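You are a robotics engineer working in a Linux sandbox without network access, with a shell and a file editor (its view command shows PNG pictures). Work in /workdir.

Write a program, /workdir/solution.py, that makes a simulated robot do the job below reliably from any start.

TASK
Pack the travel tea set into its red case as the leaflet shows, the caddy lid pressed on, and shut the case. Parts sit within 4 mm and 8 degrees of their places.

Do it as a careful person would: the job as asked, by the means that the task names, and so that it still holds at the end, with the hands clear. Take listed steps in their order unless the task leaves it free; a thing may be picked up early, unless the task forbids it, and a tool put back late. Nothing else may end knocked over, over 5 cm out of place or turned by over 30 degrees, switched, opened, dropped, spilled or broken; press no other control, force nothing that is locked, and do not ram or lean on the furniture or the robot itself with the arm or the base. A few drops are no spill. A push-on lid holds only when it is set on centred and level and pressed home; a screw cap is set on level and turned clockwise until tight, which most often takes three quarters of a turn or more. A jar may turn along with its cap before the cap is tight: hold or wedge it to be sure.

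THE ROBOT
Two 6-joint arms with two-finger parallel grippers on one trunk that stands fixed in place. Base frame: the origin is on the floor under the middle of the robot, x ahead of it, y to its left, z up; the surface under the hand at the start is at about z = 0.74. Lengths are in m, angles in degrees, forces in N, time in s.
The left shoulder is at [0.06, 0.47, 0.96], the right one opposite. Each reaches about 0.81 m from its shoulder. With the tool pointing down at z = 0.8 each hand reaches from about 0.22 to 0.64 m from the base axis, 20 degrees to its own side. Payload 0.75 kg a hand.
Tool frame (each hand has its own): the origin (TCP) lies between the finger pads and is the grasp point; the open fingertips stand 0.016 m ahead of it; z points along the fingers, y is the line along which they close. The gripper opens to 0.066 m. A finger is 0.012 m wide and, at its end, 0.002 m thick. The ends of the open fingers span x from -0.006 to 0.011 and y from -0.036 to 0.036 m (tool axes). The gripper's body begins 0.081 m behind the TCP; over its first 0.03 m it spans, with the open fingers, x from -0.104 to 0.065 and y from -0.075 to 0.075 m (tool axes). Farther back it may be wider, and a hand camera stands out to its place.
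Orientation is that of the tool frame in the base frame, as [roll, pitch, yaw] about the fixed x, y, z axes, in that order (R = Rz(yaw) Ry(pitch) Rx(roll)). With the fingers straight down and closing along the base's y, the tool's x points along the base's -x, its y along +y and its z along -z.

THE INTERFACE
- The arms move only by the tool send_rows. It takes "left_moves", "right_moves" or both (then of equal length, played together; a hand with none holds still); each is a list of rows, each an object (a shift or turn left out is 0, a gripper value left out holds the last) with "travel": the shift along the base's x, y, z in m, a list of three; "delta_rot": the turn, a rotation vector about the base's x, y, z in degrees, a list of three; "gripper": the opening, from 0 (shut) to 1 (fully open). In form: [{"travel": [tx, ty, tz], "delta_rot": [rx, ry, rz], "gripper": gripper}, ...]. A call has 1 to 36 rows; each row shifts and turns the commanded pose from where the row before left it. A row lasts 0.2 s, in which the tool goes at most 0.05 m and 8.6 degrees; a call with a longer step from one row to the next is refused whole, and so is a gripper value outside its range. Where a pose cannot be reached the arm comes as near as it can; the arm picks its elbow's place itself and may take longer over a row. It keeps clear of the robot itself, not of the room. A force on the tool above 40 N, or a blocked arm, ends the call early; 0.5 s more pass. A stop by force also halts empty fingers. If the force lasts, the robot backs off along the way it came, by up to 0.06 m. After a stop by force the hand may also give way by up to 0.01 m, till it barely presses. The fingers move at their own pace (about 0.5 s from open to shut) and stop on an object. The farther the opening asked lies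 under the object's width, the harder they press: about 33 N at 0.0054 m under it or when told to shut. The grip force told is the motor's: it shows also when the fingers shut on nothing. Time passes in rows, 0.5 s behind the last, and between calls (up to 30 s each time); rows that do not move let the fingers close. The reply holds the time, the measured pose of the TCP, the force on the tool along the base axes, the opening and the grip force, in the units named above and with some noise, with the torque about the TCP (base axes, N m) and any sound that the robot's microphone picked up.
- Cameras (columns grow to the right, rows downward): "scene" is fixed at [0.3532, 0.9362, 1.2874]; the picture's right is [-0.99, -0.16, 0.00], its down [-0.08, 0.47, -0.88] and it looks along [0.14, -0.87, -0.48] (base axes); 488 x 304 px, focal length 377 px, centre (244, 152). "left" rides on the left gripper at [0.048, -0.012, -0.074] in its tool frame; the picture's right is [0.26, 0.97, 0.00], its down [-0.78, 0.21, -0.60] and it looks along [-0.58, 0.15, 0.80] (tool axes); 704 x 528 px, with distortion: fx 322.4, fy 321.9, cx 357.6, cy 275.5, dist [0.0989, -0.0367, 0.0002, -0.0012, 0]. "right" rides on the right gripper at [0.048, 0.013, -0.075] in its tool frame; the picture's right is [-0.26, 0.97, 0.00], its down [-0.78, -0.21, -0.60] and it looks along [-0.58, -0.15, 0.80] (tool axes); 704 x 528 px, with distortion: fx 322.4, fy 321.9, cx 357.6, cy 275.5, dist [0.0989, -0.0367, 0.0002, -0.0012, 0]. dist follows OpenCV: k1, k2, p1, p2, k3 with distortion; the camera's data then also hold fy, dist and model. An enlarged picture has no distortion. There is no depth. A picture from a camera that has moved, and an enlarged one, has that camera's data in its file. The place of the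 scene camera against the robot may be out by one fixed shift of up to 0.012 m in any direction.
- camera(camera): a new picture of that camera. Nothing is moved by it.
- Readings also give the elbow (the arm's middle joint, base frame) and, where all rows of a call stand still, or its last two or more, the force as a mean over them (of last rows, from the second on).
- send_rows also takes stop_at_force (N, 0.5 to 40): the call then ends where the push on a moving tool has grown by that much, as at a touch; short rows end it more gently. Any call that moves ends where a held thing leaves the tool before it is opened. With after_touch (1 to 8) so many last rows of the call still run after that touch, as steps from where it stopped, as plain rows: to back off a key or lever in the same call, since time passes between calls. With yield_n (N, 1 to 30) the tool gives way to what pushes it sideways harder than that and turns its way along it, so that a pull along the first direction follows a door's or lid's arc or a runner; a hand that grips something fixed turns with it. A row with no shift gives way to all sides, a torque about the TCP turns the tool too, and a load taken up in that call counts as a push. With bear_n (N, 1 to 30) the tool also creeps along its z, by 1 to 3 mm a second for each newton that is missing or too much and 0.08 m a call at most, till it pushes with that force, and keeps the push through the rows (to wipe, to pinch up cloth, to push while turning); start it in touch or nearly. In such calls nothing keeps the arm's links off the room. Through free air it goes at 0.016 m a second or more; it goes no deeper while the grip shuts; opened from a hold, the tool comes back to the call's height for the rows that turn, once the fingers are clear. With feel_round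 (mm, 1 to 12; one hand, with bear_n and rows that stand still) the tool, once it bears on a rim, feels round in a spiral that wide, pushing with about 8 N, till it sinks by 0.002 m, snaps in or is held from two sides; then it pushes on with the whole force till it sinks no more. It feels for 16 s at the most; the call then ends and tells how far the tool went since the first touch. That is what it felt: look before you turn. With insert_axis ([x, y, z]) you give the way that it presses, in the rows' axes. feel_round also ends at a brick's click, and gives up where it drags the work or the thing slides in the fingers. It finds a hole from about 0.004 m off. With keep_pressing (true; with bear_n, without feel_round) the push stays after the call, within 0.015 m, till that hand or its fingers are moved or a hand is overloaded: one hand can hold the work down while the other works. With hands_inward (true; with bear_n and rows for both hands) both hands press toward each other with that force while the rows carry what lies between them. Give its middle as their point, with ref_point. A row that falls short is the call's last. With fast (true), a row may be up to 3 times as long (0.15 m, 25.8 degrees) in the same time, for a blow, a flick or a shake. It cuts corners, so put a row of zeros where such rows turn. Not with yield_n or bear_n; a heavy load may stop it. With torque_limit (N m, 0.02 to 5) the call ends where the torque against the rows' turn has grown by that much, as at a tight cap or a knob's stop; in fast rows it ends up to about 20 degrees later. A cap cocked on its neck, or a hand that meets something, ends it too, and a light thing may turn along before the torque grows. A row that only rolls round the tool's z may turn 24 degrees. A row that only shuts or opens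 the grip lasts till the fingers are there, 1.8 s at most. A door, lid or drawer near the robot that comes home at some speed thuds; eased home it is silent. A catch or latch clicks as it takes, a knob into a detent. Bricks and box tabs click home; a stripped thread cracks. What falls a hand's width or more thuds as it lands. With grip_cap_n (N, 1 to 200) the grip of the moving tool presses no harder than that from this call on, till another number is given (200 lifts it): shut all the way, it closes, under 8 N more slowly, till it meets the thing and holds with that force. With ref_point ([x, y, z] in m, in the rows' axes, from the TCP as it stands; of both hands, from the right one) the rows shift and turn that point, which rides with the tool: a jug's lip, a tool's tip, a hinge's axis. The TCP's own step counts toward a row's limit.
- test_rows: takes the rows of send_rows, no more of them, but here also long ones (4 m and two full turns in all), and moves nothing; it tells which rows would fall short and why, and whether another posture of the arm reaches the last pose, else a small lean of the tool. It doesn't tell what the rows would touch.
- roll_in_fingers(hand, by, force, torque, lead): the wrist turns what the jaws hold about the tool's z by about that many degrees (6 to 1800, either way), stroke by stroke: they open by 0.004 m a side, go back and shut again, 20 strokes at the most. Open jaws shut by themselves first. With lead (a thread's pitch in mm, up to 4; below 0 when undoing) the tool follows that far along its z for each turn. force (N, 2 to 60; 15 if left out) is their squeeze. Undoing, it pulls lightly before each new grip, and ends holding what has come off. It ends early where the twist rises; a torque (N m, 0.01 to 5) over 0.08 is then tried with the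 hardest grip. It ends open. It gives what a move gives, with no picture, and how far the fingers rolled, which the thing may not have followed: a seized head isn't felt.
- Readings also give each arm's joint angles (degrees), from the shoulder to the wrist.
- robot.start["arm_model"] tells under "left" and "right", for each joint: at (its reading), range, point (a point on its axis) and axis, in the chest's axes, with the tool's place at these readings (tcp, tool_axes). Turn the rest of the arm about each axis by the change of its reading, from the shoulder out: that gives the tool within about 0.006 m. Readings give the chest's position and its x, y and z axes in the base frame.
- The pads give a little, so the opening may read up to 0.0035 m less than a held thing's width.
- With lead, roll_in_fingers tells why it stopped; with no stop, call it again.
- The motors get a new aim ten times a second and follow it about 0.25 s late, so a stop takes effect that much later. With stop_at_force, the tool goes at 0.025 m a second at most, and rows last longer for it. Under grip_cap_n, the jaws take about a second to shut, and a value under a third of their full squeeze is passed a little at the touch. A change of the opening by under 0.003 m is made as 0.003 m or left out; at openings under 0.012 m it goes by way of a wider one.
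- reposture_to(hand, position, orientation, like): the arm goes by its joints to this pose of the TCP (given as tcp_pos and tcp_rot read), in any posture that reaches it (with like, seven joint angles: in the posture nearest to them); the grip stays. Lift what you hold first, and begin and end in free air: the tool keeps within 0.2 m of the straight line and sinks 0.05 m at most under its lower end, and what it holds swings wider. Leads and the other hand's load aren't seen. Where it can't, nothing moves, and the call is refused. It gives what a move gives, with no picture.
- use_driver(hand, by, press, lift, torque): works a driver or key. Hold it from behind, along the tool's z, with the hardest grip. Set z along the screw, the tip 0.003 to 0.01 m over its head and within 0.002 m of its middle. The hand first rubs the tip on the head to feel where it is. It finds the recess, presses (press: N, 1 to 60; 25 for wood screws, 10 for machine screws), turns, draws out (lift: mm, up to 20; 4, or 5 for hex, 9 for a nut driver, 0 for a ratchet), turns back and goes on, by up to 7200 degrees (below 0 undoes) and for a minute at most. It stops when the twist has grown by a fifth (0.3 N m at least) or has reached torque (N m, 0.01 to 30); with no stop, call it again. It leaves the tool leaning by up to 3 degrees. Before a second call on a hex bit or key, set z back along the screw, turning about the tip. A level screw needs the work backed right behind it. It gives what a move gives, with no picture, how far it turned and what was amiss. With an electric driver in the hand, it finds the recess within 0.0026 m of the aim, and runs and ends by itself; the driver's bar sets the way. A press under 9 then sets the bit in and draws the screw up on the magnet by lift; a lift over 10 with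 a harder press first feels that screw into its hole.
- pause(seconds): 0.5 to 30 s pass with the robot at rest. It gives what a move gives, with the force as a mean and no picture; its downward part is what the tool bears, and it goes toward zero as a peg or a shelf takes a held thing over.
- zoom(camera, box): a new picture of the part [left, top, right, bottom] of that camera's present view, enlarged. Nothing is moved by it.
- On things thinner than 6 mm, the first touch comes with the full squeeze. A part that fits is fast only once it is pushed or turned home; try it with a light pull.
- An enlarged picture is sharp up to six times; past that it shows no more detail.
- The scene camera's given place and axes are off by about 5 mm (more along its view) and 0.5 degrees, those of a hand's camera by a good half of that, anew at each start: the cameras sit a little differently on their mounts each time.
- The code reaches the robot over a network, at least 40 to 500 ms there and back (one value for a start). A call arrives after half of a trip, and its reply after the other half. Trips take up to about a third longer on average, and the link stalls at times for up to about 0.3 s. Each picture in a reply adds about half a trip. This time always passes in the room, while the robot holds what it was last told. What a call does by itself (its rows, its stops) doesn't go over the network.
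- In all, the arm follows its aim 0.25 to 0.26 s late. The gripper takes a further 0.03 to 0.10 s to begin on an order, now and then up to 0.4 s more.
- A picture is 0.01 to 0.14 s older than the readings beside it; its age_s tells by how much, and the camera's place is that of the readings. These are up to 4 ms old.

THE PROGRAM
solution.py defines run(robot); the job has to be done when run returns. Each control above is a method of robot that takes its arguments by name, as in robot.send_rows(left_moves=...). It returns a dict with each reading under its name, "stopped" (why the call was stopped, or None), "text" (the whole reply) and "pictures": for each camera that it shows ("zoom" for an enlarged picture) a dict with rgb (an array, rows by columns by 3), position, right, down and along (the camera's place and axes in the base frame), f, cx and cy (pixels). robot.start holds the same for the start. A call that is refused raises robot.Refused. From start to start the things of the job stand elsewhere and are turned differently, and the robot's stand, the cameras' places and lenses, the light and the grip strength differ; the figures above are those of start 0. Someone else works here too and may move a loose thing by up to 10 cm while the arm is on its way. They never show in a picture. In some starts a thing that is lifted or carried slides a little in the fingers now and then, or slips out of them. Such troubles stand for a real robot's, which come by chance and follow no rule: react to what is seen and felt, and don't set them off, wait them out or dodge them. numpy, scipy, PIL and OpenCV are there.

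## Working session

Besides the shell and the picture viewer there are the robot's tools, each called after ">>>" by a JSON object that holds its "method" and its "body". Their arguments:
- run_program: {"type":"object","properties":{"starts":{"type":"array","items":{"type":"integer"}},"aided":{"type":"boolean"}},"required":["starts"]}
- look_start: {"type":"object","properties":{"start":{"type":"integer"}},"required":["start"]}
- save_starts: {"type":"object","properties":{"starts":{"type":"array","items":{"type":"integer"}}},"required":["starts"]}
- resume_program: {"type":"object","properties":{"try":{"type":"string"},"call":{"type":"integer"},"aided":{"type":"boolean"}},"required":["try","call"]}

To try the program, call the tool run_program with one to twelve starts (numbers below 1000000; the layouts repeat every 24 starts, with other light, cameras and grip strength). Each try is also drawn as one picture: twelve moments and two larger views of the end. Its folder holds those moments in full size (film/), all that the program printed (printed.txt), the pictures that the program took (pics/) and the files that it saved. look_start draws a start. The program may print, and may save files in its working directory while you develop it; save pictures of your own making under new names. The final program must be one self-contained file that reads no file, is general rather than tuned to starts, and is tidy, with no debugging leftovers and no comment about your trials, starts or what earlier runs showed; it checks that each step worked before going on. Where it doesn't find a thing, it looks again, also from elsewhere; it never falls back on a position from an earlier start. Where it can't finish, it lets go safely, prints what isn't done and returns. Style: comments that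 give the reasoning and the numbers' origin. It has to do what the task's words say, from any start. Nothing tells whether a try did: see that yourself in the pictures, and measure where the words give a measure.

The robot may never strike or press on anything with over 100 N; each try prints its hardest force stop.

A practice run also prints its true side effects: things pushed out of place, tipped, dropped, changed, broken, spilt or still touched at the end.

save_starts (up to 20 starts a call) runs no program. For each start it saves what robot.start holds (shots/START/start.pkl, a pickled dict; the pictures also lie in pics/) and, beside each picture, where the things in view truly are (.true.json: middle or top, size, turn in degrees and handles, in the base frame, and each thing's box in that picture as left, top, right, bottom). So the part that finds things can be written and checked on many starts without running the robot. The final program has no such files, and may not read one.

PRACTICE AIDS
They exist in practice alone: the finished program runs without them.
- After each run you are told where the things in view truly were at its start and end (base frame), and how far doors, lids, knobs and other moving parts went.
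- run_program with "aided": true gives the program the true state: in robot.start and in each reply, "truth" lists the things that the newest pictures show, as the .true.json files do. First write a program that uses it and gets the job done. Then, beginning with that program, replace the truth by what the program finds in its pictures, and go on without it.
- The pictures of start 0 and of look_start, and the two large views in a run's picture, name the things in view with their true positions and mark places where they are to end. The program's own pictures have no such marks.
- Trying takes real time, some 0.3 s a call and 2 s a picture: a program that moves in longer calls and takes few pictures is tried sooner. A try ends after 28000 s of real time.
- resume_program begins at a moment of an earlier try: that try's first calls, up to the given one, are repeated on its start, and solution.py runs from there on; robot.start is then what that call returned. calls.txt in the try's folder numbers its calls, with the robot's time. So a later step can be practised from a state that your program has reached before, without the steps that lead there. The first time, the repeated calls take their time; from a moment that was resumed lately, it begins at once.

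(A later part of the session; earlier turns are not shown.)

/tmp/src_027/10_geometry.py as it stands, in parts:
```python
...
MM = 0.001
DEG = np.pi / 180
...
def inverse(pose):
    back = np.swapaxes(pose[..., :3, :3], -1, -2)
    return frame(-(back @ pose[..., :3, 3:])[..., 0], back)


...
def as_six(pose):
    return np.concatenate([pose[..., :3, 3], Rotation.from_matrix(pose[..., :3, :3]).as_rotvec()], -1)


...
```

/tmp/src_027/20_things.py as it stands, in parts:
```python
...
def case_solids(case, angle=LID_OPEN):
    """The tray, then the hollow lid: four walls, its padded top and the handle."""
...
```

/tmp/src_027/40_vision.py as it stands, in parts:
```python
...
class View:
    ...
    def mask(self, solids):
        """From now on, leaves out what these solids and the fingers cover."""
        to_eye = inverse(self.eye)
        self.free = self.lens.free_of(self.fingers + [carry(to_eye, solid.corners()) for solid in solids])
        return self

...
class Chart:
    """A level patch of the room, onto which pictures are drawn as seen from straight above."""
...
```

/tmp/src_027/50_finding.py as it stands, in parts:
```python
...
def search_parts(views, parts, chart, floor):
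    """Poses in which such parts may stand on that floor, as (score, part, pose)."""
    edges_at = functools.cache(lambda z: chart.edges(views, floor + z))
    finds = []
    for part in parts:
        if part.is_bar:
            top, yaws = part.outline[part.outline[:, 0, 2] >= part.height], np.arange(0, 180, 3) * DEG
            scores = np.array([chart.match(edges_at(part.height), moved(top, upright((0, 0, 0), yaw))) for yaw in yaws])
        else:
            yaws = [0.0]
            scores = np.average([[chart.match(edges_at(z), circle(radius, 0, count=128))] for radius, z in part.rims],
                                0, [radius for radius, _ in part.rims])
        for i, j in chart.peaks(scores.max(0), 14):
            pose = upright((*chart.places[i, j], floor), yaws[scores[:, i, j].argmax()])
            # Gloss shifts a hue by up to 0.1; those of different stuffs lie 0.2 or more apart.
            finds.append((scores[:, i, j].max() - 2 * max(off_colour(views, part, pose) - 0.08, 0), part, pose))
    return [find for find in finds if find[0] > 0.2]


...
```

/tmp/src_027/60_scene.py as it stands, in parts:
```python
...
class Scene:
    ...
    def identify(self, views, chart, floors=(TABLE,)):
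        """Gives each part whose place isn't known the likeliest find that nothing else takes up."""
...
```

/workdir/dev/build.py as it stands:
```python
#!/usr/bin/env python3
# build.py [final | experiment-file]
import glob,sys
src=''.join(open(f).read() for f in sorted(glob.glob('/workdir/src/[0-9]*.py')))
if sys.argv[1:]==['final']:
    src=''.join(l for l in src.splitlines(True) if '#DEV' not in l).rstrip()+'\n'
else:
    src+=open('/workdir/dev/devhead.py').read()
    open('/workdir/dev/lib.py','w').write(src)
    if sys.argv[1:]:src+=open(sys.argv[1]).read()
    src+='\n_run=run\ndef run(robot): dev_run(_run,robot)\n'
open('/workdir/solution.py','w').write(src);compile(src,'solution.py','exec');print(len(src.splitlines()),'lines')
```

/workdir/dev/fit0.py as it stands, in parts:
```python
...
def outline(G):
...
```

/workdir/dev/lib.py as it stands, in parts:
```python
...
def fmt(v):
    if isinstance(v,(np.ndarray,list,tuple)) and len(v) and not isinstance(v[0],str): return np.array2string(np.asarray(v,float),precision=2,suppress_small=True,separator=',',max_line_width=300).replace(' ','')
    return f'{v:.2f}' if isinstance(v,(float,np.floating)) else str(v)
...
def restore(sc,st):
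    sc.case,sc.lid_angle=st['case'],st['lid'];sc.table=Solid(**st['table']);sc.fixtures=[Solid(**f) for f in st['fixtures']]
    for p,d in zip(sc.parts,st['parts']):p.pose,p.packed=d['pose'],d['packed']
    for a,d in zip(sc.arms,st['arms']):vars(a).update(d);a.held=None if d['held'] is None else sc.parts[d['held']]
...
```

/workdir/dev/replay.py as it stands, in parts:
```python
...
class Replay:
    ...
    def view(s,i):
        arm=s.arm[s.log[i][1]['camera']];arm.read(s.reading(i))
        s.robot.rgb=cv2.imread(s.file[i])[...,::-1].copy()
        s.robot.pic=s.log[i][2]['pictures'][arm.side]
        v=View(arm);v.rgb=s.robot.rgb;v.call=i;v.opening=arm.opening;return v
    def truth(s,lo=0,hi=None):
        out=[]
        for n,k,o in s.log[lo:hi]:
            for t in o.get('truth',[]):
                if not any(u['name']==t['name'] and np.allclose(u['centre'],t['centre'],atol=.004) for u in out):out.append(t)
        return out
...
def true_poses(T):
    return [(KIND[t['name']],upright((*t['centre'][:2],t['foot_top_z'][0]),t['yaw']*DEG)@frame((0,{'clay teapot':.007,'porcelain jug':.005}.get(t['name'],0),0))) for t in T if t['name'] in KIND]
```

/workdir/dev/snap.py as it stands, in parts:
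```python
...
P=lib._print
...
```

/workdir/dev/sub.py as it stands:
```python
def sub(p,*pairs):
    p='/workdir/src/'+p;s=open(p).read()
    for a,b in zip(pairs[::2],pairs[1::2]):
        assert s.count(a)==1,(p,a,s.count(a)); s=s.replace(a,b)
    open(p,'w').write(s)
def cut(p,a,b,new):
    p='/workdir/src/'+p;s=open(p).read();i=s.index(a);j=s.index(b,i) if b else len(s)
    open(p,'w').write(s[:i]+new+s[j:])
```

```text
                       ~~~~~~~~~~~^^^^^^^^^^^^^^^^^^^^^^^^^^^^^^^^^^^^^^^^^^^^^^^^^^^^^^^^^^^^
  File "solution.py", line 876, in match
    cos, sin, weight = (correlate(layer, self.kernel(outline, values))
    ^^^^^^^^^^^^^^^^
  File "solution.py", line 876, in <genexpr>
    cos, sin, weight = (correlate(layer, self.kernel(outline, values))
                                         ~~~~~~~~~~~^^^^^^^^^^^^^^^^^
  File "solution.py", line 868, in kernel
    half = int(np.abs(outline[:, 0, :2]).max() / self.cell) + 2
               ~~~~~~~~~~~~~~~~~~~~~~~~~~~~~^^
ValueError: zero-size array to reduction operation maximum which has no identity

start 24: the program crashed; ended at 152 s after 76 calls; force stops 0; side effects: none; picture: runs/027_start24/film.png
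truly, at the start (base frame, m): tea case middle [0.438, -0.104, 0.756], turned -96.0 degrees; clay teapot middle [0.518, -0.385, 0.769], turned 83.0 degrees; infuser basket middle [0.633, 0.264, 0.762], turned -30.0 degrees; porcelain jug middle [0.423, 0.277, 0.774], turned -10.0 degrees; brass strainer middle [0.537, -0.533, 0.752], turned -65.0 degrees; small tea caddy middle [0.355, 0.192, 0.77], turned 179.0 degrees; caddy stopper middle [0.554, 0.441, 0.75], turned -139.0 degrees; small tea cup middle [0.529, 0.155, 0.758], turned -111.0 degrees; small tea cup middle [0.538, 0.291, 0.758], turned -4.0 degrees; small tea cup middle [0.403, -0.448, 0.758], turned 43.0 degrees; small tea cup middle [0.362, -0.351, 0.758], turned 74.0 degrees; bamboo tongs middle [0.412, 0.387, 0.748], turned -5.0 degrees; bamboo scoop middle [0.639, -0.421, 0.748], turned 52.0 degrees; caddy lid middle [0.336, -0.537, 0.756], turned 107.0 degrees; tea case lid middle [0.631, -0.123, 0.874], turned to 102.0 degrees (shut 0.0, open 102.0)
truly, at the end (base frame, m): tea case middle [0.438, -0.104, 0.756], turned -96.0 degrees; clay teapot middle [0.518, -0.385, 0.769], turned 83.0 degrees; infuser basket middle [0.633, 0.264, 0.762], turned -30.0 degrees; porcelain jug middle [0.423, 0.277, 0.774], turned -10.0 degrees; brass strainer middle [0.537, -0.533, 0.752], turned -65.0 degrees; small tea caddy middle [0.355, 0.192, 0.77], turned 179.0 degrees; caddy stopper middle [0.554, 0.441, 0.75], turned -139.0 degrees; small tea cup middle [0.529, 0.155, 0.758], turned -111.0 degrees; small tea cup middle [0.538, 0.291, 0.758], turned -4.0 degrees; small tea cup middle [0.403, -0.448, 0.758], turned 43.0 degrees; small tea cup middle [0.362, -0.351, 0.758], turned 74.0 degrees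; bamboo tongs middle [0.412, 0.387, 0.748], turned -5.0 degrees; bamboo scoop middle [0.639, -0.421, 0.748], turned 52.0 degrees; caddy lid middle [0.336, -0.537, 0.756], turned 107.0 degrees; tea case lid middle [0.631, -0.123, 0.874], turned to 102.0 degrees (shut 0.0, open 102.0)
truly, parts that move: tea case lid turns from 0 (shut) to 102 (open) degrees: 102 at the start, 102 to 102 on the way, 102 at the end
Traceback (most recent call last):
  File "solution.py", line 2437, in run
    def run(robot): dev_run(_run,robot)
                    ~~~~~~~^^^^^^^^^^^^
  File "solution.py", line 2400, in dev_run
    try: f(Recorder(robot))
         ~^^^^^^^^^^^^^^^^^
  File "solution.py", line 2361, in run
    packer.do_job()
    ~~~~~~~~~~~~~^^
  File "solution.py", line 2339, in do_job
    self.survey()
    ~~~~~~~~~~~^^
  File "solution.py", line 1317, in survey
    self.identify(views, Chart((0.18, -0.75), (0.9, 0.7), 1.5 * MM))
    ~~~~~~~~~~~~~^^^^^^^^^^^^^^^^^^^^^^^^^^^^^^^^^^^^^^^^^^^^^^^^^^^
  File "solution.py", line 1333, in identify
    guesses = [guess for floor in floors for guess in search_parts(views, kinds.values(), chart, floor)
                                                      ~~~~~~~~~~~~^^^^^^^^^^^^^^^^^^^^^^^^^^^^^^^^^^^^^
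  File "solution.py", line 1014, in search_parts
    scores = np.array([chart.match(edges_at(part.height), moved(top, upright((0, 0, 0), yaw))) for yaw in yaws])
                       ~~~~~~~~~~~^^^^^^^^^^^^^^^^^^^^^^^^^^^^^^^^^^^^^^^^^^^^^^^^^^^^^^^^^^^^
  File "solution.py", line 876, in match
    cos, sin, weight = (correlate(layer, self.kernel(outline, values))
    ^^^^^^^^^^^^^^^^
  File "solution.py", line 876, in <genexpr>
    cos, sin, weight = (correlate(layer, self.kernel(outline, values))
                                         ~~~~~~~~~~~^^^^^^^^^^^^^^^^^
  File "solution.py", line 868, in kernel
    half = int(np.abs(outline[:, 0, :2]).max() / self.cell) + 2
               ~~~~~~~~~~~~~~~~~~~~~~~~~~~~~^^
ValueError: zero-size array to reduction operation maximum which has no identity

start 32: the program crashed; ended at 145 s after 76 calls; force stops 0; side effects: none; picture: runs/027_start32/film.png
truly, at the start (base frame, m): tea case middle [0.448, -0.129, 0.756], turned -74.0 degrees; clay teapot middle [0.372, -0.426, 0.769], turned 101.0 degrees; infuser basket middle [0.583, 0.288, 0.762], turned -93.0 degrees; teapot lid middle [0.526, -0.374, 0.752], turned 102.0 degrees; porcelain jug middle [0.4, 0.344, 0.774], turned -114.0 degrees; small tea caddy middle [0.352, 0.136, 0.77], turned 108.0 degrees; caddy stopper middle [0.369, 0.247, 0.75], turned 78.0 degrees; small tea cup middle [0.446, 0.147, 0.758], turned 155.0 degrees; small tea cup middle [0.607, 0.385, 0.758], turned 22.0 degrees; small tea cup middle [0.529, -0.51, 0.758], turned 19.0 degrees; small tea cup middle [0.526, -0.592, 0.758], turned -4.0 degrees; bamboo tongs middle [0.595, 0.151, 0.748], turned 72.0 degrees; bamboo scoop middle [0.752, -0.302, 0.748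], turned 80.0 degrees; caddy lid middle [0.345, -0.519, 0.756], turned -165.0 degrees; tea case lid middle [0.634, -0.076, 0.874], turned to 102.0 degrees (shut 0.0, open 102.0)
truly, at the end (base frame, m): tea case middle [0.448, -0.129, 0.756], turned -74.0 degrees; clay teapot middle [0.372, -0.426, 0.769], turned 101.0 degrees; infuser basket middle [0.583, 0.288, 0.762], turned -93.0 degrees; teapot lid middle [0.526, -0.374, 0.752], turned 102.0 degrees; porcelain jug middle [0.4, 0.344, 0.774], turned -114.0 degrees; brass strainer middle [0.737, -0.519, 0.752], turned 21.0 degrees; small tea caddy middle [0.352, 0.136, 0.77], turned 108.0 degrees; caddy stopper middle [0.369, 0.247, 0.75], turned 78.0 degrees; small tea cup middle [0.446, 0.147, 0.758], turned 155.0 degrees; small tea cup middle [0.607, 0.385, 0.758], turned 22.0 degrees; small tea cup middle [0.529, -0.51, 0.758], turned 19.0 degrees; small tea cup middle [0.526, -0.592, 0.758], turned -4.0 degrees; bamboo tongs middle [0.595, 0.151, 0.748], turned 72.0 degrees; bamboo scoop middle [0.752, -0.302, 0.748], turned 80.0 degrees; caddy lid middle [0.345, -0.519, 0.756], turned -165.0 degrees; tea case lid middle [0.634, -0.076, 0.874], turned to 102.0 degrees (shut 0.0, open 102.0)
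truly, parts that move: tea case lid turns from 0 (shut) to 102 (open) degrees: 102 at the start, 102 to 102 on the way, 102 at the end
Traceback (most recent call last):
  File "solution.py", line 2437, in run
    def run(robot): dev_run(_run,robot)
                    ~~~~~~~^^^^^^^^^^^^
  File "solution.py", line 2400, in dev_run
    try: f(Recorder(robot))
         ~^^^^^^^^^^^^^^^^^
  File "solution.py", line 2361, in run
    packer.do_job()
    ~~~~~~~~~~~~~^^
  File "solution.py", line 2339, in do_job
    self.survey()
    ~~~~~~~~~~~^^
  File "solution.py", line 1317, in survey
    self.identify(views, Chart((0.18, -0.75), (0.9, 0.7), 1.5 * MM))
    ~~~~~~~~~~~~~^^^^^^^^^^^^^^^^^^^^^^^^^^^^^^^^^^^^^^^^^^^^^^^^^^^
  File "solution.py", line 1333, in identify
    guesses = [guess for floor in floors for guess in search_parts(views, kinds.values(), chart, floor)
                                                      ~~~~~~~~~~~~^^^^^^^^^^^^^^^^^^^^^^^^^^^^^^^^^^^^^
  File "solution.py", line 1014, in search_parts
    scores = np.array([chart.match(edges_at(part.height), moved(top, upright((0, 0, 0), yaw))) for yaw in yaws])
                       ~~~~~~~~~~~^^^^^^^^^^^^^^^^^^^^^^^^^^^^^^^^^^^^^^^^^^^^^^^^^^^^^^^^^^^^
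  File "solution.py", line 876, in match
    cos, sin, weight = (correlate(layer, self.kernel(outline, values))
    ^^^^^^^^^^^^^^^^
  File "solution.py", line 876, in <genexpr>
    cos, sin, weight = (correlate(layer, self.kernel(outline, values))
                                         ~~~~~~~~~~~^^^^^^^^^^^^^^^^^
  File "solution.py", line 868, in kernel
    half = int(np.abs(outline[:, 0, :2]).max() / self.cell) + 2
               ~~~~~~~~~~~~~~~~~~~~~~~~~~~~~^^
ValueError: zero-size array to reduction operation maximum which has no identity

start 34: the program crashed; ended at 153 s after 77 calls; force stops 0; side effects: none; picture: runs/027_start34/film.png
truly, at the start (base frame, m): tea case middle [0.46, -0.11, 0.756], turned -90.0 degrees; clay teapot middle [0.334, -0.614, 0.769], turned 100.0 degrees; infuser basket middle [0.476, 0.128, 0.762], turned -157.0 degrees; teapot lid middle [0.342, -0.36, 0.752], turned 107.0 degrees; porcelain jug middle [0.359, 0.3, 0.774], turned 6.0 degrees; brass strainer middle [0.674, -0.421, 0.752], turned -5.0 degrees; small tea caddy middle [0.383, 0.114, 0.77], turned -179.0 degrees; caddy stopper middle [0.42, 0.21, 0.75], turned 178.0 degrees; small tea cup middle [0.62, 0.103, 0.758], turned -116.0 degrees; small tea cup middle [0.492, 0.304, 0.758], turned -101.0 degrees; small tea cup middle [0.471, -0.346, 0.758], turned -72.0 degrees; small tea cup middle [0.361, -0.497, 0.758], turned -67.0 degrees; bamboo tongs middle [0.635, 0.297, 0.748], turned 117.0 degrees; bamboo scoop middle [0.449, -0.522, 0.748], turned -50.0 degrees; caddy lid middle [0.562, -0.463, 0.756], turned 53.0 degrees; tea case lid middle [0.653, -0.11, 0.874], turned to 102.0 degrees (shut 0.0, open 102.0)
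truly, at the end (base frame, m): tea case middle [0.46, -0.11, 0.756], turned -90.0 degrees; clay teapot middle [0.334, -0.614, 0.769], turned 100.0 degrees; infuser basket middle [0.476, 0.128, 0.762], turned -157.0 degrees; teapot lid middle [0.342, -0.36, 0.752], turned 107.0 degrees; porcelain jug middle [0.359, 0.3, 0.774], turned 6.0 degrees; brass strainer middle [0.674, -0.421, 0.752], turned -5.0 degrees; small tea caddy middle [0.383, 0.114, 0.77], turned -179.0 degrees; caddy stopper middle [0.42, 0.21, 0.75], turned 178.0 degrees; small tea cup middle [0.62, 0.103, 0.758], turned -116.0 degrees; small tea cup middle [0.492, 0.304, 0.758], turned -101.0 degrees; small tea cup middle [0.471, -0.346, 0.758], turned -72.0 degrees; small tea cup middle [0.361, -0.497, 0.758], turned -67.0 degrees; bamboo tongs middle [0.635, 0.297, 0.748], turned 117.0 degrees; bamboo scoop middle [0.449, -0.522, 0.748], turned -50.0 degrees; caddy lid middle [0.562, -0.463, 0.756], turned 53.0 degrees
truly, parts that move: tea case lid turns from 0 (shut) to 102 (open) degrees: 102 at the start, 102 to 102 on the way, 102 at the end
Traceback (most recent call last):
  File "solution.py", line 2437, in run
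    def run(robot): dev_run(_run,robot)
                    ~~~~~~~^^^^^^^^^^^^
  File "solution.py", line 2400, in dev_run
    try: f(Recorder(robot))
         ~^^^^^^^^^^^^^^^^^
  File "solution.py", line 2361, in run
    packer.do_job()
    ~~~~~~~~~~~~~^^
  File "solution.py", line 2339, in do_job
    self.survey()
    ~~~~~~~~~~~^^
  File "solution.py", line 1317, in survey
    self.identify(views, Chart((0.18, -0.75), (0.9, 0.7), 1.5 * MM))
    ~~~~~~~~~~~~~^^^^^^^^^^^^^^^^^^^^^^^^^^^^^^^^^^^^^^^^^^^^^^^^^^^
  File "solution.py", line 1333, in identify
    guesses = [guess for floor in floors for guess in search_parts(views, kinds.values(), chart, floor)
                                                      ~~~~~~~~~~~~^^^^^^^^^^^^^^^^^^^^^^^^^^^^^^^^^^^^^
  File "solution.py", line 1014, in search_parts
    scores = np.array([chart.match(edges_at(part.height), moved(top, upright((0, 0, 0), yaw))) for yaw in yaws])
                       ~~~~~~~~~~~^^^^^^^^^^^^^^^^^^^^^^^^^^^^^^^^^^^^^^^^^^^^^^^^^^^^^^^^^^^^
  File "solution.py", line 876, in match
    cos, sin, weight = (correlate(layer, self.kernel(outline, values))
    ^^^^^^^^^^^^^^^^
  File "solution.py", line 876, in <genexpr>
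    cos, sin, weight = (correlate(layer, self.kernel(outline, values))
                                         ~~~~~~~~~~~^^^^^^^^^^^^^^^^^
  File "solution.py", line 868, in kernel
    half = int(np.abs(outline[:, 0, :2]).max() / self.cell) + 2
               ~~~~~~~~~~~~~~~~~~~~~~~~~~~~~^^
ValueError: zero-size array to reduction operation maximum which has no identity

start 36: the program crashed; ended at 156 s after 77 calls; force stops 0; side effects: none; picture: runs/027_start36/film.png
truly, at the start (base frame, m): tea case middle [0.383, -0.067, 0.756], turned -90.0 degrees; clay teapot middle [0.318, -0.365, 0.769], turned 175.0 degrees; infuser basket middle [0.522, 0.446, 0.762], turned 148.0 degrees; teapot lid middle [0.305, -0.275, 0.752], turned -19.0 degrees; porcelain jug middle [0.298, 0.368, 0.774], turned 131.0 degrees; brass strainer middle [0.534, -0.373, 0.752], turned 35.0 degrees; small tea caddy middle [0.479, 0.173, 0.77], turned 114.0 degrees; caddy stopper middle [0.443, 0.327, 0.75], turned -149.0 degrees; small tea cup middle [0.296, 0.161, 0.758], turned 17.0 degrees; small tea cup middle [0.334, 0.241, 0.758], turned -112.0 degrees; small tea cup middle [0.646, -0.239, 0.758], turned -39.0 degrees; small tea cup middle [0.5, -0.505, 0.758], turned -28.0 degrees; bamboo tongs middle [0.6, 0.211, 0.748], turned 93.0 degrees; bamboo scoop middle [0.362, -0.48, 0.748], turned 54.0 degrees; caddy lid middle [0.326, -0.575, 0.756], turned 35.0 degrees; tea case lid middle [0.576, -0.068, 0.874], turned to 102.0 degrees (shut 0.0, open 102.0)
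truly, at the end (base frame, m): tea case middle [0.383, -0.067, 0.756], turned -90.0 degrees; clay teapot middle [0.318, -0.365, 0.769], turned 175.0 degrees; infuser basket middle [0.522, 0.446, 0.762], turned 148.0 degrees; teapot lid middle [0.305, -0.275, 0.752], turned -19.0 degrees; porcelain jug middle [0.298, 0.368, 0.774], turned 131.0 degrees; brass strainer middle [0.534, -0.373, 0.752], turned 35.0 degrees; small tea caddy middle [0.479, 0.173, 0.77], turned 114.0 degrees; caddy stopper middle [0.443, 0.327, 0.75], turned -149.0 degrees; small tea cup middle [0.296, 0.161, 0.758], turned 17.0 degrees; small tea cup middle [0.334, 0.241, 0.758], turned -112.0 degrees; small tea cup middle [0.646, -0.239, 0.758], turned -39.0 degrees; small tea cup middle [0.5, -0.505, 0.758], turned -28.0 degrees; bamboo tongs middle [0.6, 0.211, 0.748], turned 93.0 degrees; bamboo scoop middle [0.362, -0.48, 0.748], turned 54.0 degrees; caddy lid middle [0.326, -0.575, 0.756], turned 35.0 degrees; tea case lid middle [0.576, -0.068, 0.874], turned to 102.0 degrees (shut 0.0, open 102.0)
truly, parts that move: tea case lid turns from 0 (shut) to 102 (open) degrees: 102 at the start, 102 to 102 on the way, 102 at the end
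Traceback (most recent call last):
  File "solution.py", line 2437, in run
    def run(robot): dev_run(_run,robot)
                    ~~~~~~~^^^^^^^^^^^^
  File "solution.py", line 2400, in dev_run
    try: f(Recorder(robot))
         ~^^^^^^^^^^^^^^^^^
  File "solution.py", line 2361, in run
    packer.do_job()
    ~~~~~~~~~~~~~^^
  File "solution.py", line 2339, in do_job
    self.survey()
    ~~~~~~~~~~~^^
  File "solution.py", line 1317, in survey
    self.identify(views, Chart((0.18, -0.75), (0.9, 0.7), 1.5 * MM))
    ~~~~~~~~~~~~~^^^^^^^^^^^^^^^^^^^^^^^^^^^^^^^^^^^^^^^^^^^^^^^^^^^
  File "solution.py", line 1333, in identify
    guesses = [guess for floor in floors for guess in search_parts(views, kinds.values(), chart, floor)
                                                      ~~~~~~~~~~~~^^^^^^^^^^^^^^^^^^^^^^^^^^^^^^^^^^^^^
  File "solution.py", line 1014, in search_parts
    scores = np.array([chart.match(edges_at(part.height), moved(top, upright((0, 0, 0), yaw))) for yaw in yaws])
                       ~~~~~~~~~~~^^^^^^^^^^^^^^^^^^^^^^^^^^^^^^^^^^^^^^^^^^^^^^^^^^^^^^^^^^^^
  File "solution.py", line 876, in match
    cos, sin, weight = (correlate(layer, self.kernel(outline, values))
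    ^^^^^^^^^^^^^^^^
  File "solution.py", line 876, in <genexpr>
    cos, sin, weight = (correlate(layer, self.kernel(outline, values))
                                         ~~~~~~~~~~~^^^^^^^^^^^^^^^^^
  File "solution.py", line 868, in kernel
    half = int(np.abs(outline[:, 0, :2]).max() / self.cell) + 2
               ~~~~~~~~~~~~~~~~~~~~~~~~~~~~~^^
ValueError: zero-size array to reduction operation maximum which has no identity

start 26: the program crashed; ended at 173 s after 76 calls; force stops 0; side effects: none; picture: runs/027_start26/film.png
truly, at the start (base frame, m): tea case middle [0.499, 0.003, 0.756], turned -86.0 degrees; clay teapot middle [0.389, -0.323, 0.769], turned 177.0 degrees; infuser basket middle [0.61, 0.214, 0.762], turned -5.0 degrees; teapot lid middle [0.377, -0.505, 0.752], turned -14.0 degrees; porcelain jug middle [0.334, 0.23, 0.774], turned -93.0 degrees; brass strainer middle [0.535, -0.277, 0.752], turned -8.0 degrees; small tea caddy middle [0.421, 0.275, 0.77], turned -134.0 degrees; caddy stopper middle [0.595, 0.461, 0.75], turned 58.0 degrees; small tea cup middle [0.611, 0.308, 0.758], turned 39.0 degrees; small tea cup middle [0.529, 0.306, 0.758], turned 7.0 degrees; small tea cup middle [0.645, -0.236, 0.758], turned -156.0 degrees; small tea cup middle [0.476, -0.372, 0.758], turned 43.0 degrees; bamboo tongs middle [0.42, 0.399, 0.748], turned 14.0 degrees; bamboo scoop middle [0.623, -0.378, 0.748], turned -74.0 degrees; caddy lid middle [0.421, -0.234, 0.756], turned 149.0 degrees; tea case lid middle [0.692, 0.015, 0.874], turned to 102.0 degrees (shut 0.0, open 102.0)
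truly, at the end (base frame, m): tea case middle [0.499, 0.003, 0.756], turned -86.0 degrees; clay teapot middle [0.389, -0.323, 0.769], turned 177.0 degrees; infuser basket middle [0.61, 0.214, 0.762], turned -5.0 degrees; teapot lid middle [0.377, -0.505, 0.752], turned -14.0 degrees; porcelain jug middle [0.334, 0.23, 0.774], turned -93.0 degrees; brass strainer middle [0.535, -0.277, 0.752], turned -8.0 degrees; small tea caddy middle [0.421, 0.275, 0.77], turned -134.0 degrees; caddy stopper middle [0.595, 0.461, 0.75], turned 58.0 degrees; small tea cup middle [0.611, 0.308, 0.758], turned 39.0 degrees; small tea cup middle [0.529, 0.306, 0.758], turned 7.0 degrees; small tea cup middle [0.645, -0.236, 0.758], turned -156.0 degrees; small tea cup middle [0.476, -0.372, 0.758], turned 43.0 degrees; bamboo tongs middle [0.42, 0.399, 0.748], turned 14.0 degrees; bamboo scoop middle [0.623, -0.378, 0.748], turned -74.0 degrees; caddy lid middle [0.421, -0.234, 0.756], turned 149.0 degrees
truly, parts that move: tea case lid turns from 0 (shut) to 102 (open) degrees: 102 at the start, 102 to 102 on the way, 102 at the end
Traceback (most recent call last):
  File "solution.py", line 2437, in run
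    def run(robot): dev_run(_run,robot)
                    ~~~~~~~^^^^^^^^^^^^
  File "solution.py", line 2400, in dev_run
    try: f(Recorder(robot))
         ~^^^^^^^^^^^^^^^^^
  File "solution.py", line 2361, in run
    packer.do_job()
    ~~~~~~~~~~~~~^^
  File "solution.py", line 2339, in do_job
    self.survey()
    ~~~~~~~~~~~^^
  File "solution.py", line 1317, in survey
    self.identify(views, Chart((0.18, -0.75), (0.9, 0.7), 1.5 * MM))
    ~~~~~~~~~~~~~^^^^^^^^^^^^^^^^^^^^^^^^^^^^^^^^^^^^^^^^^^^^^^^^^^^
  File "solution.py", line 1333, in identify
    guesses = [guess for floor in floors for guess in search_parts(views, kinds.values(), chart, floor)
                                                      ~~~~~~~~~~~~^^^^^^^^^^^^^^^^^^^^^^^^^^^^^^^^^^^^^
  File "solution.py", line 1014, in search_parts
    scores = np.array([chart.match(edges_at(part.height), moved(top, upright((0, 0, 0), yaw))) for yaw in yaws])
                       ~~~~~~~~~~~^^^^^^^^^^^^^^^^^^^^^^^^^^^^^^^^^^^^^^^^^^^^^^^^^^^^^^^^^^^^
  File "solution.py", line 876, in match
    cos, sin, weight = (correlate(layer, self.kernel(outline, values))
    ^^^^^^^^^^^^^^^^
  File "solution.py", line 876, in <genexpr>
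    cos, sin, weight = (correlate(layer, self.kernel(outline, values))
                                         ~~~~~~~~~~~^^^^^^^^^^^^^^^^^
  File "solution.py", line 868, in kernel
    half = int(np.abs(outline[:, 0, :2]).max() / self.cell) + 2
               ~~~~~~~~~~~~~~~~~~~~~~~~~~~~~^^
ValueError: zero-size array to reduction operation maximum which has no identity

start 35: the program crashed; ended at 173 s after 76 calls; force stops 0; side effects: none; picture: runs/027_start35/film.png
truly, at the start (base frame, m): tea case middle [0.388, -0.052, 0.756], turned -89.0 degrees; clay teapot middle [0.376, -0.281, 0.769], turned -57.0 degrees; infuser basket middle [0.435, 0.394, 0.762], turned -95.0 degrees; teapot lid middle [0.673, -0.367, 0.752], turned -179.0 degrees; porcelain jug middle [0.32, 0.269, 0.774], turned -89.0 degrees; brass strainer middle [0.391, -0.445, 0.752], turned 7.0 degrees; small tea caddy middle [0.543, 0.313, 0.77], turned -87.0 degrees; caddy stopper middle [0.425, 0.269, 0.75], turned -141.0 degrees; small tea cup middle [0.469, 0.169, 0.758], turned 78.0 degrees; small tea cup middle [0.336, 0.166, 0.758], turned -37.0 degrees; small tea cup middle [0.281, -0.413, 0.758], turned 62.0 degrees; small tea cup middle [0.469, -0.259, 0.758], turned 4.0 degrees; bamboo tongs middle [0.587, 0.14, 0.748], turned 153.0 degrees; bamboo scoop middle [0.546, -0.35, 0.748], turned 34.0 degrees; caddy lid middle [0.337, -0.53, 0.756], turned 90.0 degrees; tea case lid middle [0.581, -0.049, 0.874], turned to 102.0 degrees (shut 0.0, open 102.0)
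truly, at the end (base frame, m): tea case middle [0.388, -0.052, 0.756], turned -89.0 degrees; clay teapot middle [0.376, -0.281, 0.769], turned -57.0 degrees; infuser basket middle [0.435, 0.394, 0.762], turned -95.0 degrees; teapot lid middle [0.673, -0.367, 0.752], turned -179.0 degrees; porcelain jug middle [0.32, 0.269, 0.774], turned -89.0 degrees; brass strainer middle [0.391, -0.445, 0.752], turned 7.0 degrees; small tea caddy middle [0.543, 0.313, 0.77], turned -87.0 degrees; caddy stopper middle [0.425, 0.269, 0.75], turned -141.0 degrees; small tea cup middle [0.469, 0.169, 0.758], turned 78.0 degrees; small tea cup middle [0.336, 0.166, 0.758], turned -37.0 degrees; small tea cup middle [0.281, -0.413, 0.758], turned 62.0 degrees; small tea cup middle [0.469, -0.259, 0.758], turned 4.0 degrees; bamboo tongs middle [0.587, 0.14, 0.748], turned 153.0 degrees; bamboo scoop middle [0.546, -0.35, 0.748], turned 34.0 degrees; caddy lid middle [0.337, -0.53, 0.756], turned 90.0 degrees; tea case lid middle [0.581, -0.049, 0.874], turned to 102.0 degrees (shut 0.0, open 102.0)
truly, parts that move: tea case lid turns from 0 (shut) to 102 (open) degrees: 102 at the start, 102 to 102 on the way, 102 at the end
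Traceback (most recent call last):
  File "solution.py", line 2437, in run
    def run(robot): dev_run(_run,robot)
                    ~~~~~~~^^^^^^^^^^^^
  File "solution.py", line 2400, in dev_run
    try: f(Recorder(robot))
         ~^^^^^^^^^^^^^^^^^
  File "solution.py", line 2361, in run
    packer.do_job()
    ~~~~~~~~~~~~~^^
  File "solution.py", line 2339, in do_job
    self.survey()
    ~~~~~~~~~~~^^
  File "solution.py", line 1317, in survey
    self.identify(views, Chart((0.18, -0.75), (0.9, 0.7), 1.5 * MM))
    ~~~~~~~~~~~~~^^^^^^^^^^^^^^^^^^^^^^^^^^^^^^^^^^^^^^^^^^^^^^^^^^^
  File "solution.py", line 1333, in identify
    guesses = [guess for floor in floors for guess in search_parts(views, kinds.values(), chart, floor)
                                                      ~~~~~~~~~~~~^^^^^^^^^^^^^^^^^^^^^^^^^^^^^^^^^^^^^
  File "solution.py", line 1014, in search_parts
    scores = np.array([chart.match(edges_at(part.height), moved(top, upright((0, 0, 0), yaw))) for yaw in yaws])
                       ~~~~~~~~~~~^^^^^^^^^^^^^^^^^^^^^^^^^^^^^^^^^^^^^^^^^^^^^^^^^^^^^^^^^^^^
  File "solution.py", line 876, in match
    cos, sin, weight = (correlate(layer, self.kernel(outline, values))
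    ^^^^^^^^^^^^^^^^
  File "solution.py", line 876, in <genexpr>
    cos, sin, weight = (correlate(layer, self.kernel(outline, values))
                                         ~~~~~~~~~~~^^^^^^^^^^^^^^^^^
  File "solution.py", line 868, in kernel
    half = int(np.abs(outline[:, 0, :2]).max() / self.cell) + 2
               ~~~~~~~~~~~~~~~~~~~~~~~~~~~~~^^
ValueError: zero-size array to reduction operation maximum which has no identity

start 41: the program crashed; ended at 142 s after 83 calls; force stops 0; side effects: none; picture: runs/027_start41/film.png
truly, at the start (base frame, m): tea case middle [0.631, -0.121, 0.756], turned 100.0 degrees; clay teapot middle [0.412, -0.276, 0.769], turned 70.0 degrees; infuser basket middle [0.642, 0.107, 0.762], turned -109.0 degrees; porcelain jug middle [0.403, 0.226, 0.774], turned 44.0 degrees; brass strainer middle [0.765, -0.362, 0.752], turned 41.0 degrees; small tea caddy middle [0.418, 0.046, 0.77], turned 90.0 degrees; caddy stopper middle [0.728, 0.224, 0.75], turned -65.0 degrees; small tea cup middle [0.492, 0.25, 0.758], turned 76.0 degrees; small tea cup middle [0.501, 0.101, 0.758], turned -73.0 degrees; small tea cup middle [0.496, -0.619, 0.758], turned -72.0 degrees; small tea cup middle [0.431, -0.424, 0.758], turned 111.0 degrees; bamboo tongs middle [0.643, 0.287, 0.748], turned -92.0 degrees; caddy lid middle [0.578, -0.518, 0.756], turned -103.0 degrees; tea case lid middle [0.441, -0.153, 0.874], turned to 102.0 degrees (shut 0.0, open 102.0); yellow t-shirt middle [0.617, 0.804, 0.766], its own corners (two of the hem, then the upper outer ends) [[0.635, 0.796, 0.741], [0.601, 0.855, 0.741], [0.579, 0.891, 0.745], [0.683, 0.731, 0.741]], the middle of its top edge [0.617, 0.919, 0.741],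 24% lying open
truly, at the end (base frame, m): tea case middle [0.631, -0.121, 0.756], turned 100.0 degrees; clay teapot middle [0.412, -0.276, 0.769], turned 70.0 degrees; infuser basket middle [0.642, 0.107, 0.762], turned -109.0 degrees; teapot lid middle [0.515, -0.418, 0.752], turned 0.0 degrees; porcelain jug middle [0.403, 0.226, 0.774], turned 44.0 degrees; brass strainer middle [0.765, -0.362, 0.752], turned 41.0 degrees; small tea caddy middle [0.418, 0.046, 0.77], turned 90.0 degrees; caddy stopper middle [0.728, 0.224, 0.75], turned -65.0 degrees; small tea cup middle [0.492, 0.25, 0.758], turned 76.0 degrees; small tea cup middle [0.501, 0.101, 0.758], turned -73.0 degrees; small tea cup middle [0.496, -0.619, 0.758], turned -72.0 degrees; small tea cup middle [0.431, -0.424, 0.758], turned 111.0 degrees; bamboo tongs middle [0.643, 0.287, 0.748], turned -92.0 degrees; bamboo scoop middle [0.654, -0.434, 0.748], turned 70.0 degrees; caddy lid middle [0.578, -0.518, 0.756], turned -103.0 degrees; tea case lid middle [0.441, -0.153, 0.874], turned to 102.0 degrees (shut 0.0, open 102.0)
truly, parts that move: tea case lid turns from 0 (shut) to 102 (open) degrees: 102 at the start, 102 to 102 on the way, 102 at the end
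Traceback (most recent call last):
  File "solution.py", line 2437, in run
    def run(robot): dev_run(_run,robot)
                    ~~~~~~~^^^^^^^^^^^^
  File "solution.py", line 2400, in dev_run
    try: f(Recorder(robot))
         ~^^^^^^^^^^^^^^^^^
  File "solution.py", line 2361, in run
    packer.do_job()
    ~~~~~~~~~~~~~^^
  File "solution.py", line 2339, in do_job
    self.survey()
    ~~~~~~~~~~~^^
  File "solution.py", line 1317, in survey
    self.identify(views, Chart((0.18, -0.75), (0.9, 0.7), 1.5 * MM))
    ~~~~~~~~~~~~~^^^^^^^^^^^^^^^^^^^^^^^^^^^^^^^^^^^^^^^^^^^^^^^^^^^
  File "solution.py", line 1333, in identify
    guesses = [guess for floor in floors for guess in search_parts(views, kinds.values(), chart, floor)
                                                      ~~~~~~~~~~~~^^^^^^^^^^^^^^^^^^^^^^^^^^^^^^^^^^^^^
  File "solution.py", line 1014, in search_parts
    scores = np.array([chart.match(edges_at(part.height), moved(top, upright((0, 0, 0), yaw))) for yaw in yaws])
                       ~~~~~~~~~~~^^^^^^^^^^^^^^^^^^^^^^^^^^^^^^^^^^^^^^^^^^^^^^^^^^^^^^^^^^^^
  File "solution.py", line 876, in match
    cos, sin, weight = (correlate(layer, self.kernel(outline, values))
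    ^^^^^^^^^^^^^^^^
  File "solution.py", line 876, in <genexpr>
    cos, sin, weight = (correlate(layer, self.kernel(outline, values))
                                         ~~~~~~~~~~~^^^^^^^^^^^^^^^^^
  File "solution.py", line 868, in kernel
    half = int(np.abs(outline[:, 0, :2]).max() / self.cell) + 2
               ~~~~~~~~~~~~~~~~~~~~~~~~~~~~~^^
ValueError: zero-size array to reduction operation maximum which has no identity

start 42: the program crashed; ended at 142 s after 76 calls; force stops 0; side effects: none; picture: runs/027_start42/film.png
truly, at the start (base frame, m): tea case middle [0.478, 0.0, 0.756], turned -97.0 degrees; clay teapot middle [0.32, -0.269, 0.769], turned 27.0 degrees; infuser basket middle [0.632, 0.248, 0.762], turned -21.0 degrees; teapot lid middle [0.4, -0.499, 0.752], turned -39.0 degrees; porcelain jug middle [0.37, 0.253, 0.774], turned -127.0 degrees; brass strainer middle [0.726, -0.321, 0.752], turned 128.0 degrees; small tea caddy middle [0.35, 0.361, 0.77], turned -102.0 degrees; caddy stopper middle [0.386, 0.493, 0.75], turned -123.0 degrees; small tea cup middle [0.465, 0.271, 0.758], turned -79.0 degrees; small tea cup middle [0.551, 0.26, 0.758], turned -178.0 degrees; small tea cup middle [0.485, -0.255, 0.758], turned -109.0 degrees; small tea cup middle [0.678, -0.228, 0.758], turned 142.0 degrees; bamboo tongs middle [0.607, 0.384, 0.748], turned 131.0 degrees; bamboo scoop middle [0.488, -0.365, 0.748], turned -22.0 degrees; caddy lid middle [0.395, -0.367, 0.756], turned -72.0 degrees; tea case lid middle [0.67, -0.022, 0.874], turned to 102.0 degrees (shut 0.0, open 102.0)
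truly, at the end (base frame, m): tea case middle [0.478, 0.0, 0.756], turned -97.0 degrees; clay teapot middle [0.32, -0.269, 0.769], turned 27.0 degrees; infuser basket middle [0.632, 0.248, 0.762], turned -21.0 degrees; teapot lid middle [0.4, -0.499, 0.752], turned -39.0 degrees; porcelain jug middle [0.37, 0.253, 0.774], turned -127.0 degrees; brass strainer middle [0.726, -0.321, 0.752], turned 128.0 degrees; small tea caddy middle [0.35, 0.361, 0.77], turned -102.0 degrees; caddy stopper middle [0.386, 0.493, 0.75], turned -123.0 degrees; small tea cup middle [0.465, 0.271, 0.758], turned -79.0 degrees; small tea cup middle [0.551, 0.26, 0.758], turned -178.0 degrees; small tea cup middle [0.485, -0.255, 0.758], turned -109.0 degrees; small tea cup middle [0.678, -0.228, 0.758], turned 142.0 degrees; bamboo tongs middle [0.607, 0.384, 0.748], turned 131.0 degrees; bamboo scoop middle [0.488, -0.365, 0.748], turned -22.0 degrees; caddy lid middle [0.395, -0.367, 0.756], turned -72.0 degrees
truly, parts that move: tea case lid turns from 0 (shut) to 102 (open) degrees: 102 at the start, 102 to 102 on the way, 102 at the end
Traceback (most recent call last):
  File "solution.py", line 2437, in run
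    def run(robot): dev_run(_run,robot)
                    ~~~~~~~^^^^^^^^^^^^
  File "solution.py", line 2400, in dev_run
    try: f(Recorder(robot))
         ~^^^^^^^^^^^^^^^^^
  File "solution.py", line 2361, in run
    packer.do_job()
    ~~~~~~~~~~~~~^^
  File "solution.py", line 2339, in do_job
    self.survey()
    ~~~~~~~~~~~^^
  File "solution.py", line 1317, in survey
    self.identify(views, Chart((0.18, -0.75), (0.9, 0.7), 1.5 * MM))
    ~~~~~~~~~~~~~^^^^^^^^^^^^^^^^^^^^^^^^^^^^^^^^^^^^^^^^^^^^^^^^^^^
  File "solution.py", line 1333, in identify
    guesses = [guess for floor in floors for guess in search_parts(views, kinds.values(), chart, floor)
                                                      ~~~~~~~~~~~~^^^^^^^^^^^^^^^^^^^^^^^^^^^^^^^^^^^^^
  File "solution.py", line 1014, in search_parts
    scores = np.array([chart.match(edges_at(part.height), moved(top, upright((0, 0, 0), yaw))) for yaw in yaws])
                       ~~~~~~~~~~~^^^^^^^^^^^^^^^^^^^^^^^^^^^^^^^^^^^^^^^^^^^^^^^^^^^^^^^^^^^^
  File "solution.py", line 876, in match
    cos, sin, weight = (correlate(layer, self.kernel(outline, values))
    ^^^^^^^^^^^^^^^^
  File "solution.py", line 876, in <genexpr>
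    cos, sin, weight = (correlate(layer, self.kernel(outline, values))
                                         ~~~~~~~~~~~^^^^^^^^^^^^^^^^^
  File "solution.py", line 868, in kernel
    half = int(np.abs(outline[:, 0, :2]).max() / self.cell) + 2
               ~~~~~~~~~~~~~~~~~~~~~~~~~~~~~^^
ValueError: zero-size array to reduction operation maximum which has no identity

start 43: the program crashed; ended at 153 s after 76 calls; force stops 0; side effects: none; picture: runs/027_start43/film.png
truly, at the start (base frame, m): tea case middle [0.46, -0.11, 0.756], turned -90.0 degrees; clay teapot middle [0.541, -0.466, 0.769], turned -40.0 degrees; infuser basket middle [0.557, 0.33, 0.762], turned -136.0 degrees; teapot lid middle [0.745, -0.326, 0.752], turned 65.0 degrees; porcelain jug middle [0.392, 0.206, 0.774], turned 117.0 degrees; brass strainer middle [0.621, -0.574, 0.752], turned -24.0 degrees; small tea caddy middle [0.426, 0.119, 0.77], turned -168.0 degrees; caddy stopper middle [0.375, 0.349, 0.75], turned -157.0 degrees; small tea cup middle [0.506, 0.112, 0.758], turned 46.0 degrees; small tea cup middle [0.494, 0.205, 0.758], turned -69.0 degrees; small tea cup middle [0.491, -0.366, 0.758], turned -97.0 degrees; small tea cup middle [0.32, -0.337, 0.758], turned 35.0 degrees; bamboo tongs middle [0.608, 0.17, 0.748], turned -86.0 degrees; bamboo scoop middle [0.327, -0.507, 0.748], turned -139.0 degrees; caddy lid middle [0.441, -0.474, 0.756], turned -94.0 degrees; tea case lid middle [0.653, -0.11, 0.874], turned to 102.0 degrees (shut 0.0, open 102.0)
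truly, at the end (base frame, m): tea case middle [0.46, -0.11, 0.756], turned -90.0 degrees; clay teapot middle [0.541, -0.466, 0.769], turned -40.0 degrees; infuser basket middle [0.557, 0.33, 0.762], turned -136.0 degrees; teapot lid middle [0.745, -0.326, 0.752], turned 65.0 degrees; porcelain jug middle [0.392, 0.206, 0.774], turned 117.0 degrees; brass strainer middle [0.621, -0.574, 0.752], turned -24.0 degrees; small tea caddy middle [0.426, 0.119, 0.77], turned -168.0 degrees; caddy stopper middle [0.375, 0.349, 0.75], turned -157.0 degrees; small tea cup middle [0.506, 0.112, 0.758], turned 46.0 degrees; small tea cup middle [0.494, 0.205, 0.758], turned -69.0 degrees; small tea cup middle [0.491, -0.366, 0.758], turned -97.0 degrees; small tea cup middle [0.32, -0.337, 0.758], turned 35.0 degrees; bamboo tongs middle [0.608, 0.17, 0.748], turned -86.0 degrees; bamboo scoop middle [0.327, -0.507, 0.748], turned -139.0 degrees; caddy lid middle [0.441, -0.474, 0.756], turned -94.0 degrees; tea case lid middle [0.653, -0.11, 0.874], turned to 102.0 degrees (shut 0.0, open 102.0)
truly, parts that move: tea case lid turns from 0 (shut) to 102 (open) degrees: 102 at the start, 102 to 102 on the way, 102 at the end
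Traceback (most recent call last):
  File "solution.py", line 2437, in run
    def run(robot): dev_run(_run,robot)
                    ~~~~~~~^^^^^^^^^^^^
  File "solution.py", line 2400, in dev_run
    try: f(Recorder(robot))
         ~^^^^^^^^^^^^^^^^^
  File "solution.py", line 2361, in run
    packer.do_job()
    ~~~~~~~~~~~~~^^
  File "solution.py", line 2339, in do_job
    self.survey()
    ~~~~~~~~~~~^^
  File "solution.py", line 1317, in survey
    self.identify(views, Chart((0.18, -0.75), (0.9, 0.7), 1.5 * MM))
    ~~~~~~~~~~~~~^^^^^^^^^^^^^^^^^^^^^^^^^^^^^^^^^^^^^^^^^^^^^^^^^^^
  File "solution.py", line 1333, in identify
    guesses = [guess for floor in floors for guess in search_parts(views, kinds.values(), chart, floor)
                                                      ~~~~~~~~~~~~^^^^^^^^^^^^^^^^^^^^^^^^^^^^^^^^^^^^^
  File "solution.py", line 1014, in search_parts
    scores = np.array([chart.match(edges_at(part.height), moved(top, upright((0, 0, 0), yaw))) for yaw in yaws])
                       ~~~~~~~~~~~^^^^^^^^^^^^^^^^^^^^^^^^^^^^^^^^^^^^^^^^^^^^^^^^^^^^^^^^^^^^
  File "solution.py", line 876, in match
    cos, sin, weight = (correlate(layer, self.kernel(outline, values))
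    ^^^^^^^^^^^^^^^^
  File "solution.py", line 876, in <genexpr>
    cos, sin, weight = (correlate(layer, self.kernel(outline, values))
                                         ~~~~~~~~~~~^^^^^^^^^^^^^^^^^
  File "solution.py", line 868, in kernel
    half = int(np.abs(outline[:, 0, :2]).max() / self.cell) + 2
               ~~~~~~~~~~~~~~~~~~~~~~~~~~~~~^^
ValueError: zero-size array to reduction operation maximum which has no identity
```

```bash
cd /workdir/dev; python3 - <<'E'
from sub import *
sub('50_finding.py',"""            top, yaws = part.outline[part.outline[:, 0, 2] >= part.height], np.arange(0, 180, 3) * DEG""",
"""            top, yaws = part.outline[part.outline[:, 0, 2] > part.height - MM], np.arange(0, 180, 3) * DEG""")
E
python3 build.py; cat > t84.py <<'E'
# t84.py RUN : the survey's search for the tongs again, against the truth
from snap import *
for f in sorted(glob.glob(f'/workdir/runs/{sys.argv[1]}_start*')):
    R=Replay(f);sc=R.scene;sc.__class__=Packer;V=[]
    for c in R.calls[-14:]:
        restore(sc,R.keep['snap'][c]);V.append(R.view(c).mask(case_solids(sc.case)[1:]))
    sc.parts=sc.parts[:2];sc.identify(V,Chart((0.18,-0.75),(0.9,0.7),1.5*MM))
    t=dict(true_poses(R.truth()))['tongs'];p=sc.parts[0].pose
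    P(f[-7:],None if p is None else fmt((as_six(inverse(t)@p)/([MM]*3+[DEG]*3)).round(1)[[0,1,2,5]]),[n[10:] for n in lib.NOTES if 'taken tongs' in n][-1])
E
python3 t84.py 027
```

```text
2437 lines
start24 [-7.4,-1.8,0.,0.5] tongs 0.22 
start26 [-3.7,3.9,1.1,0.1] tongs 0.33 
start27 [0.9,-0.9,1.2,-0.3] tongs 0.40 
start28 [-1.1,2.,0.8,-0.] tongs 0.22 
start32 [-5.2,-5.2,0.6,-0.1] tongs 0.40 
start34 [1.9,1.,1.2,-0.] tongs 0.35 
start35 [-8.1,-1.8,0.2,-0.3] tongs 0.40 
start36 [2.3,-3.8,2.3,0.] tongs 0.33 
start39 [3.5,6.8,-1.1,-0.4] tongs 0.38 
start41 [0.2,4.3,-0.4,-0.5] tongs 0.30 
start42 [-6.6,-3.5,0.3,0.2] tongs 0.40 
start43 [0.5,-1.3,0.1,-0.1] tongs 0.33 
```

```bash
cd /workdir; rm -rf /tmp/src_028; cp -r src /tmp/src_028; echo ok
```

```text
ok
```

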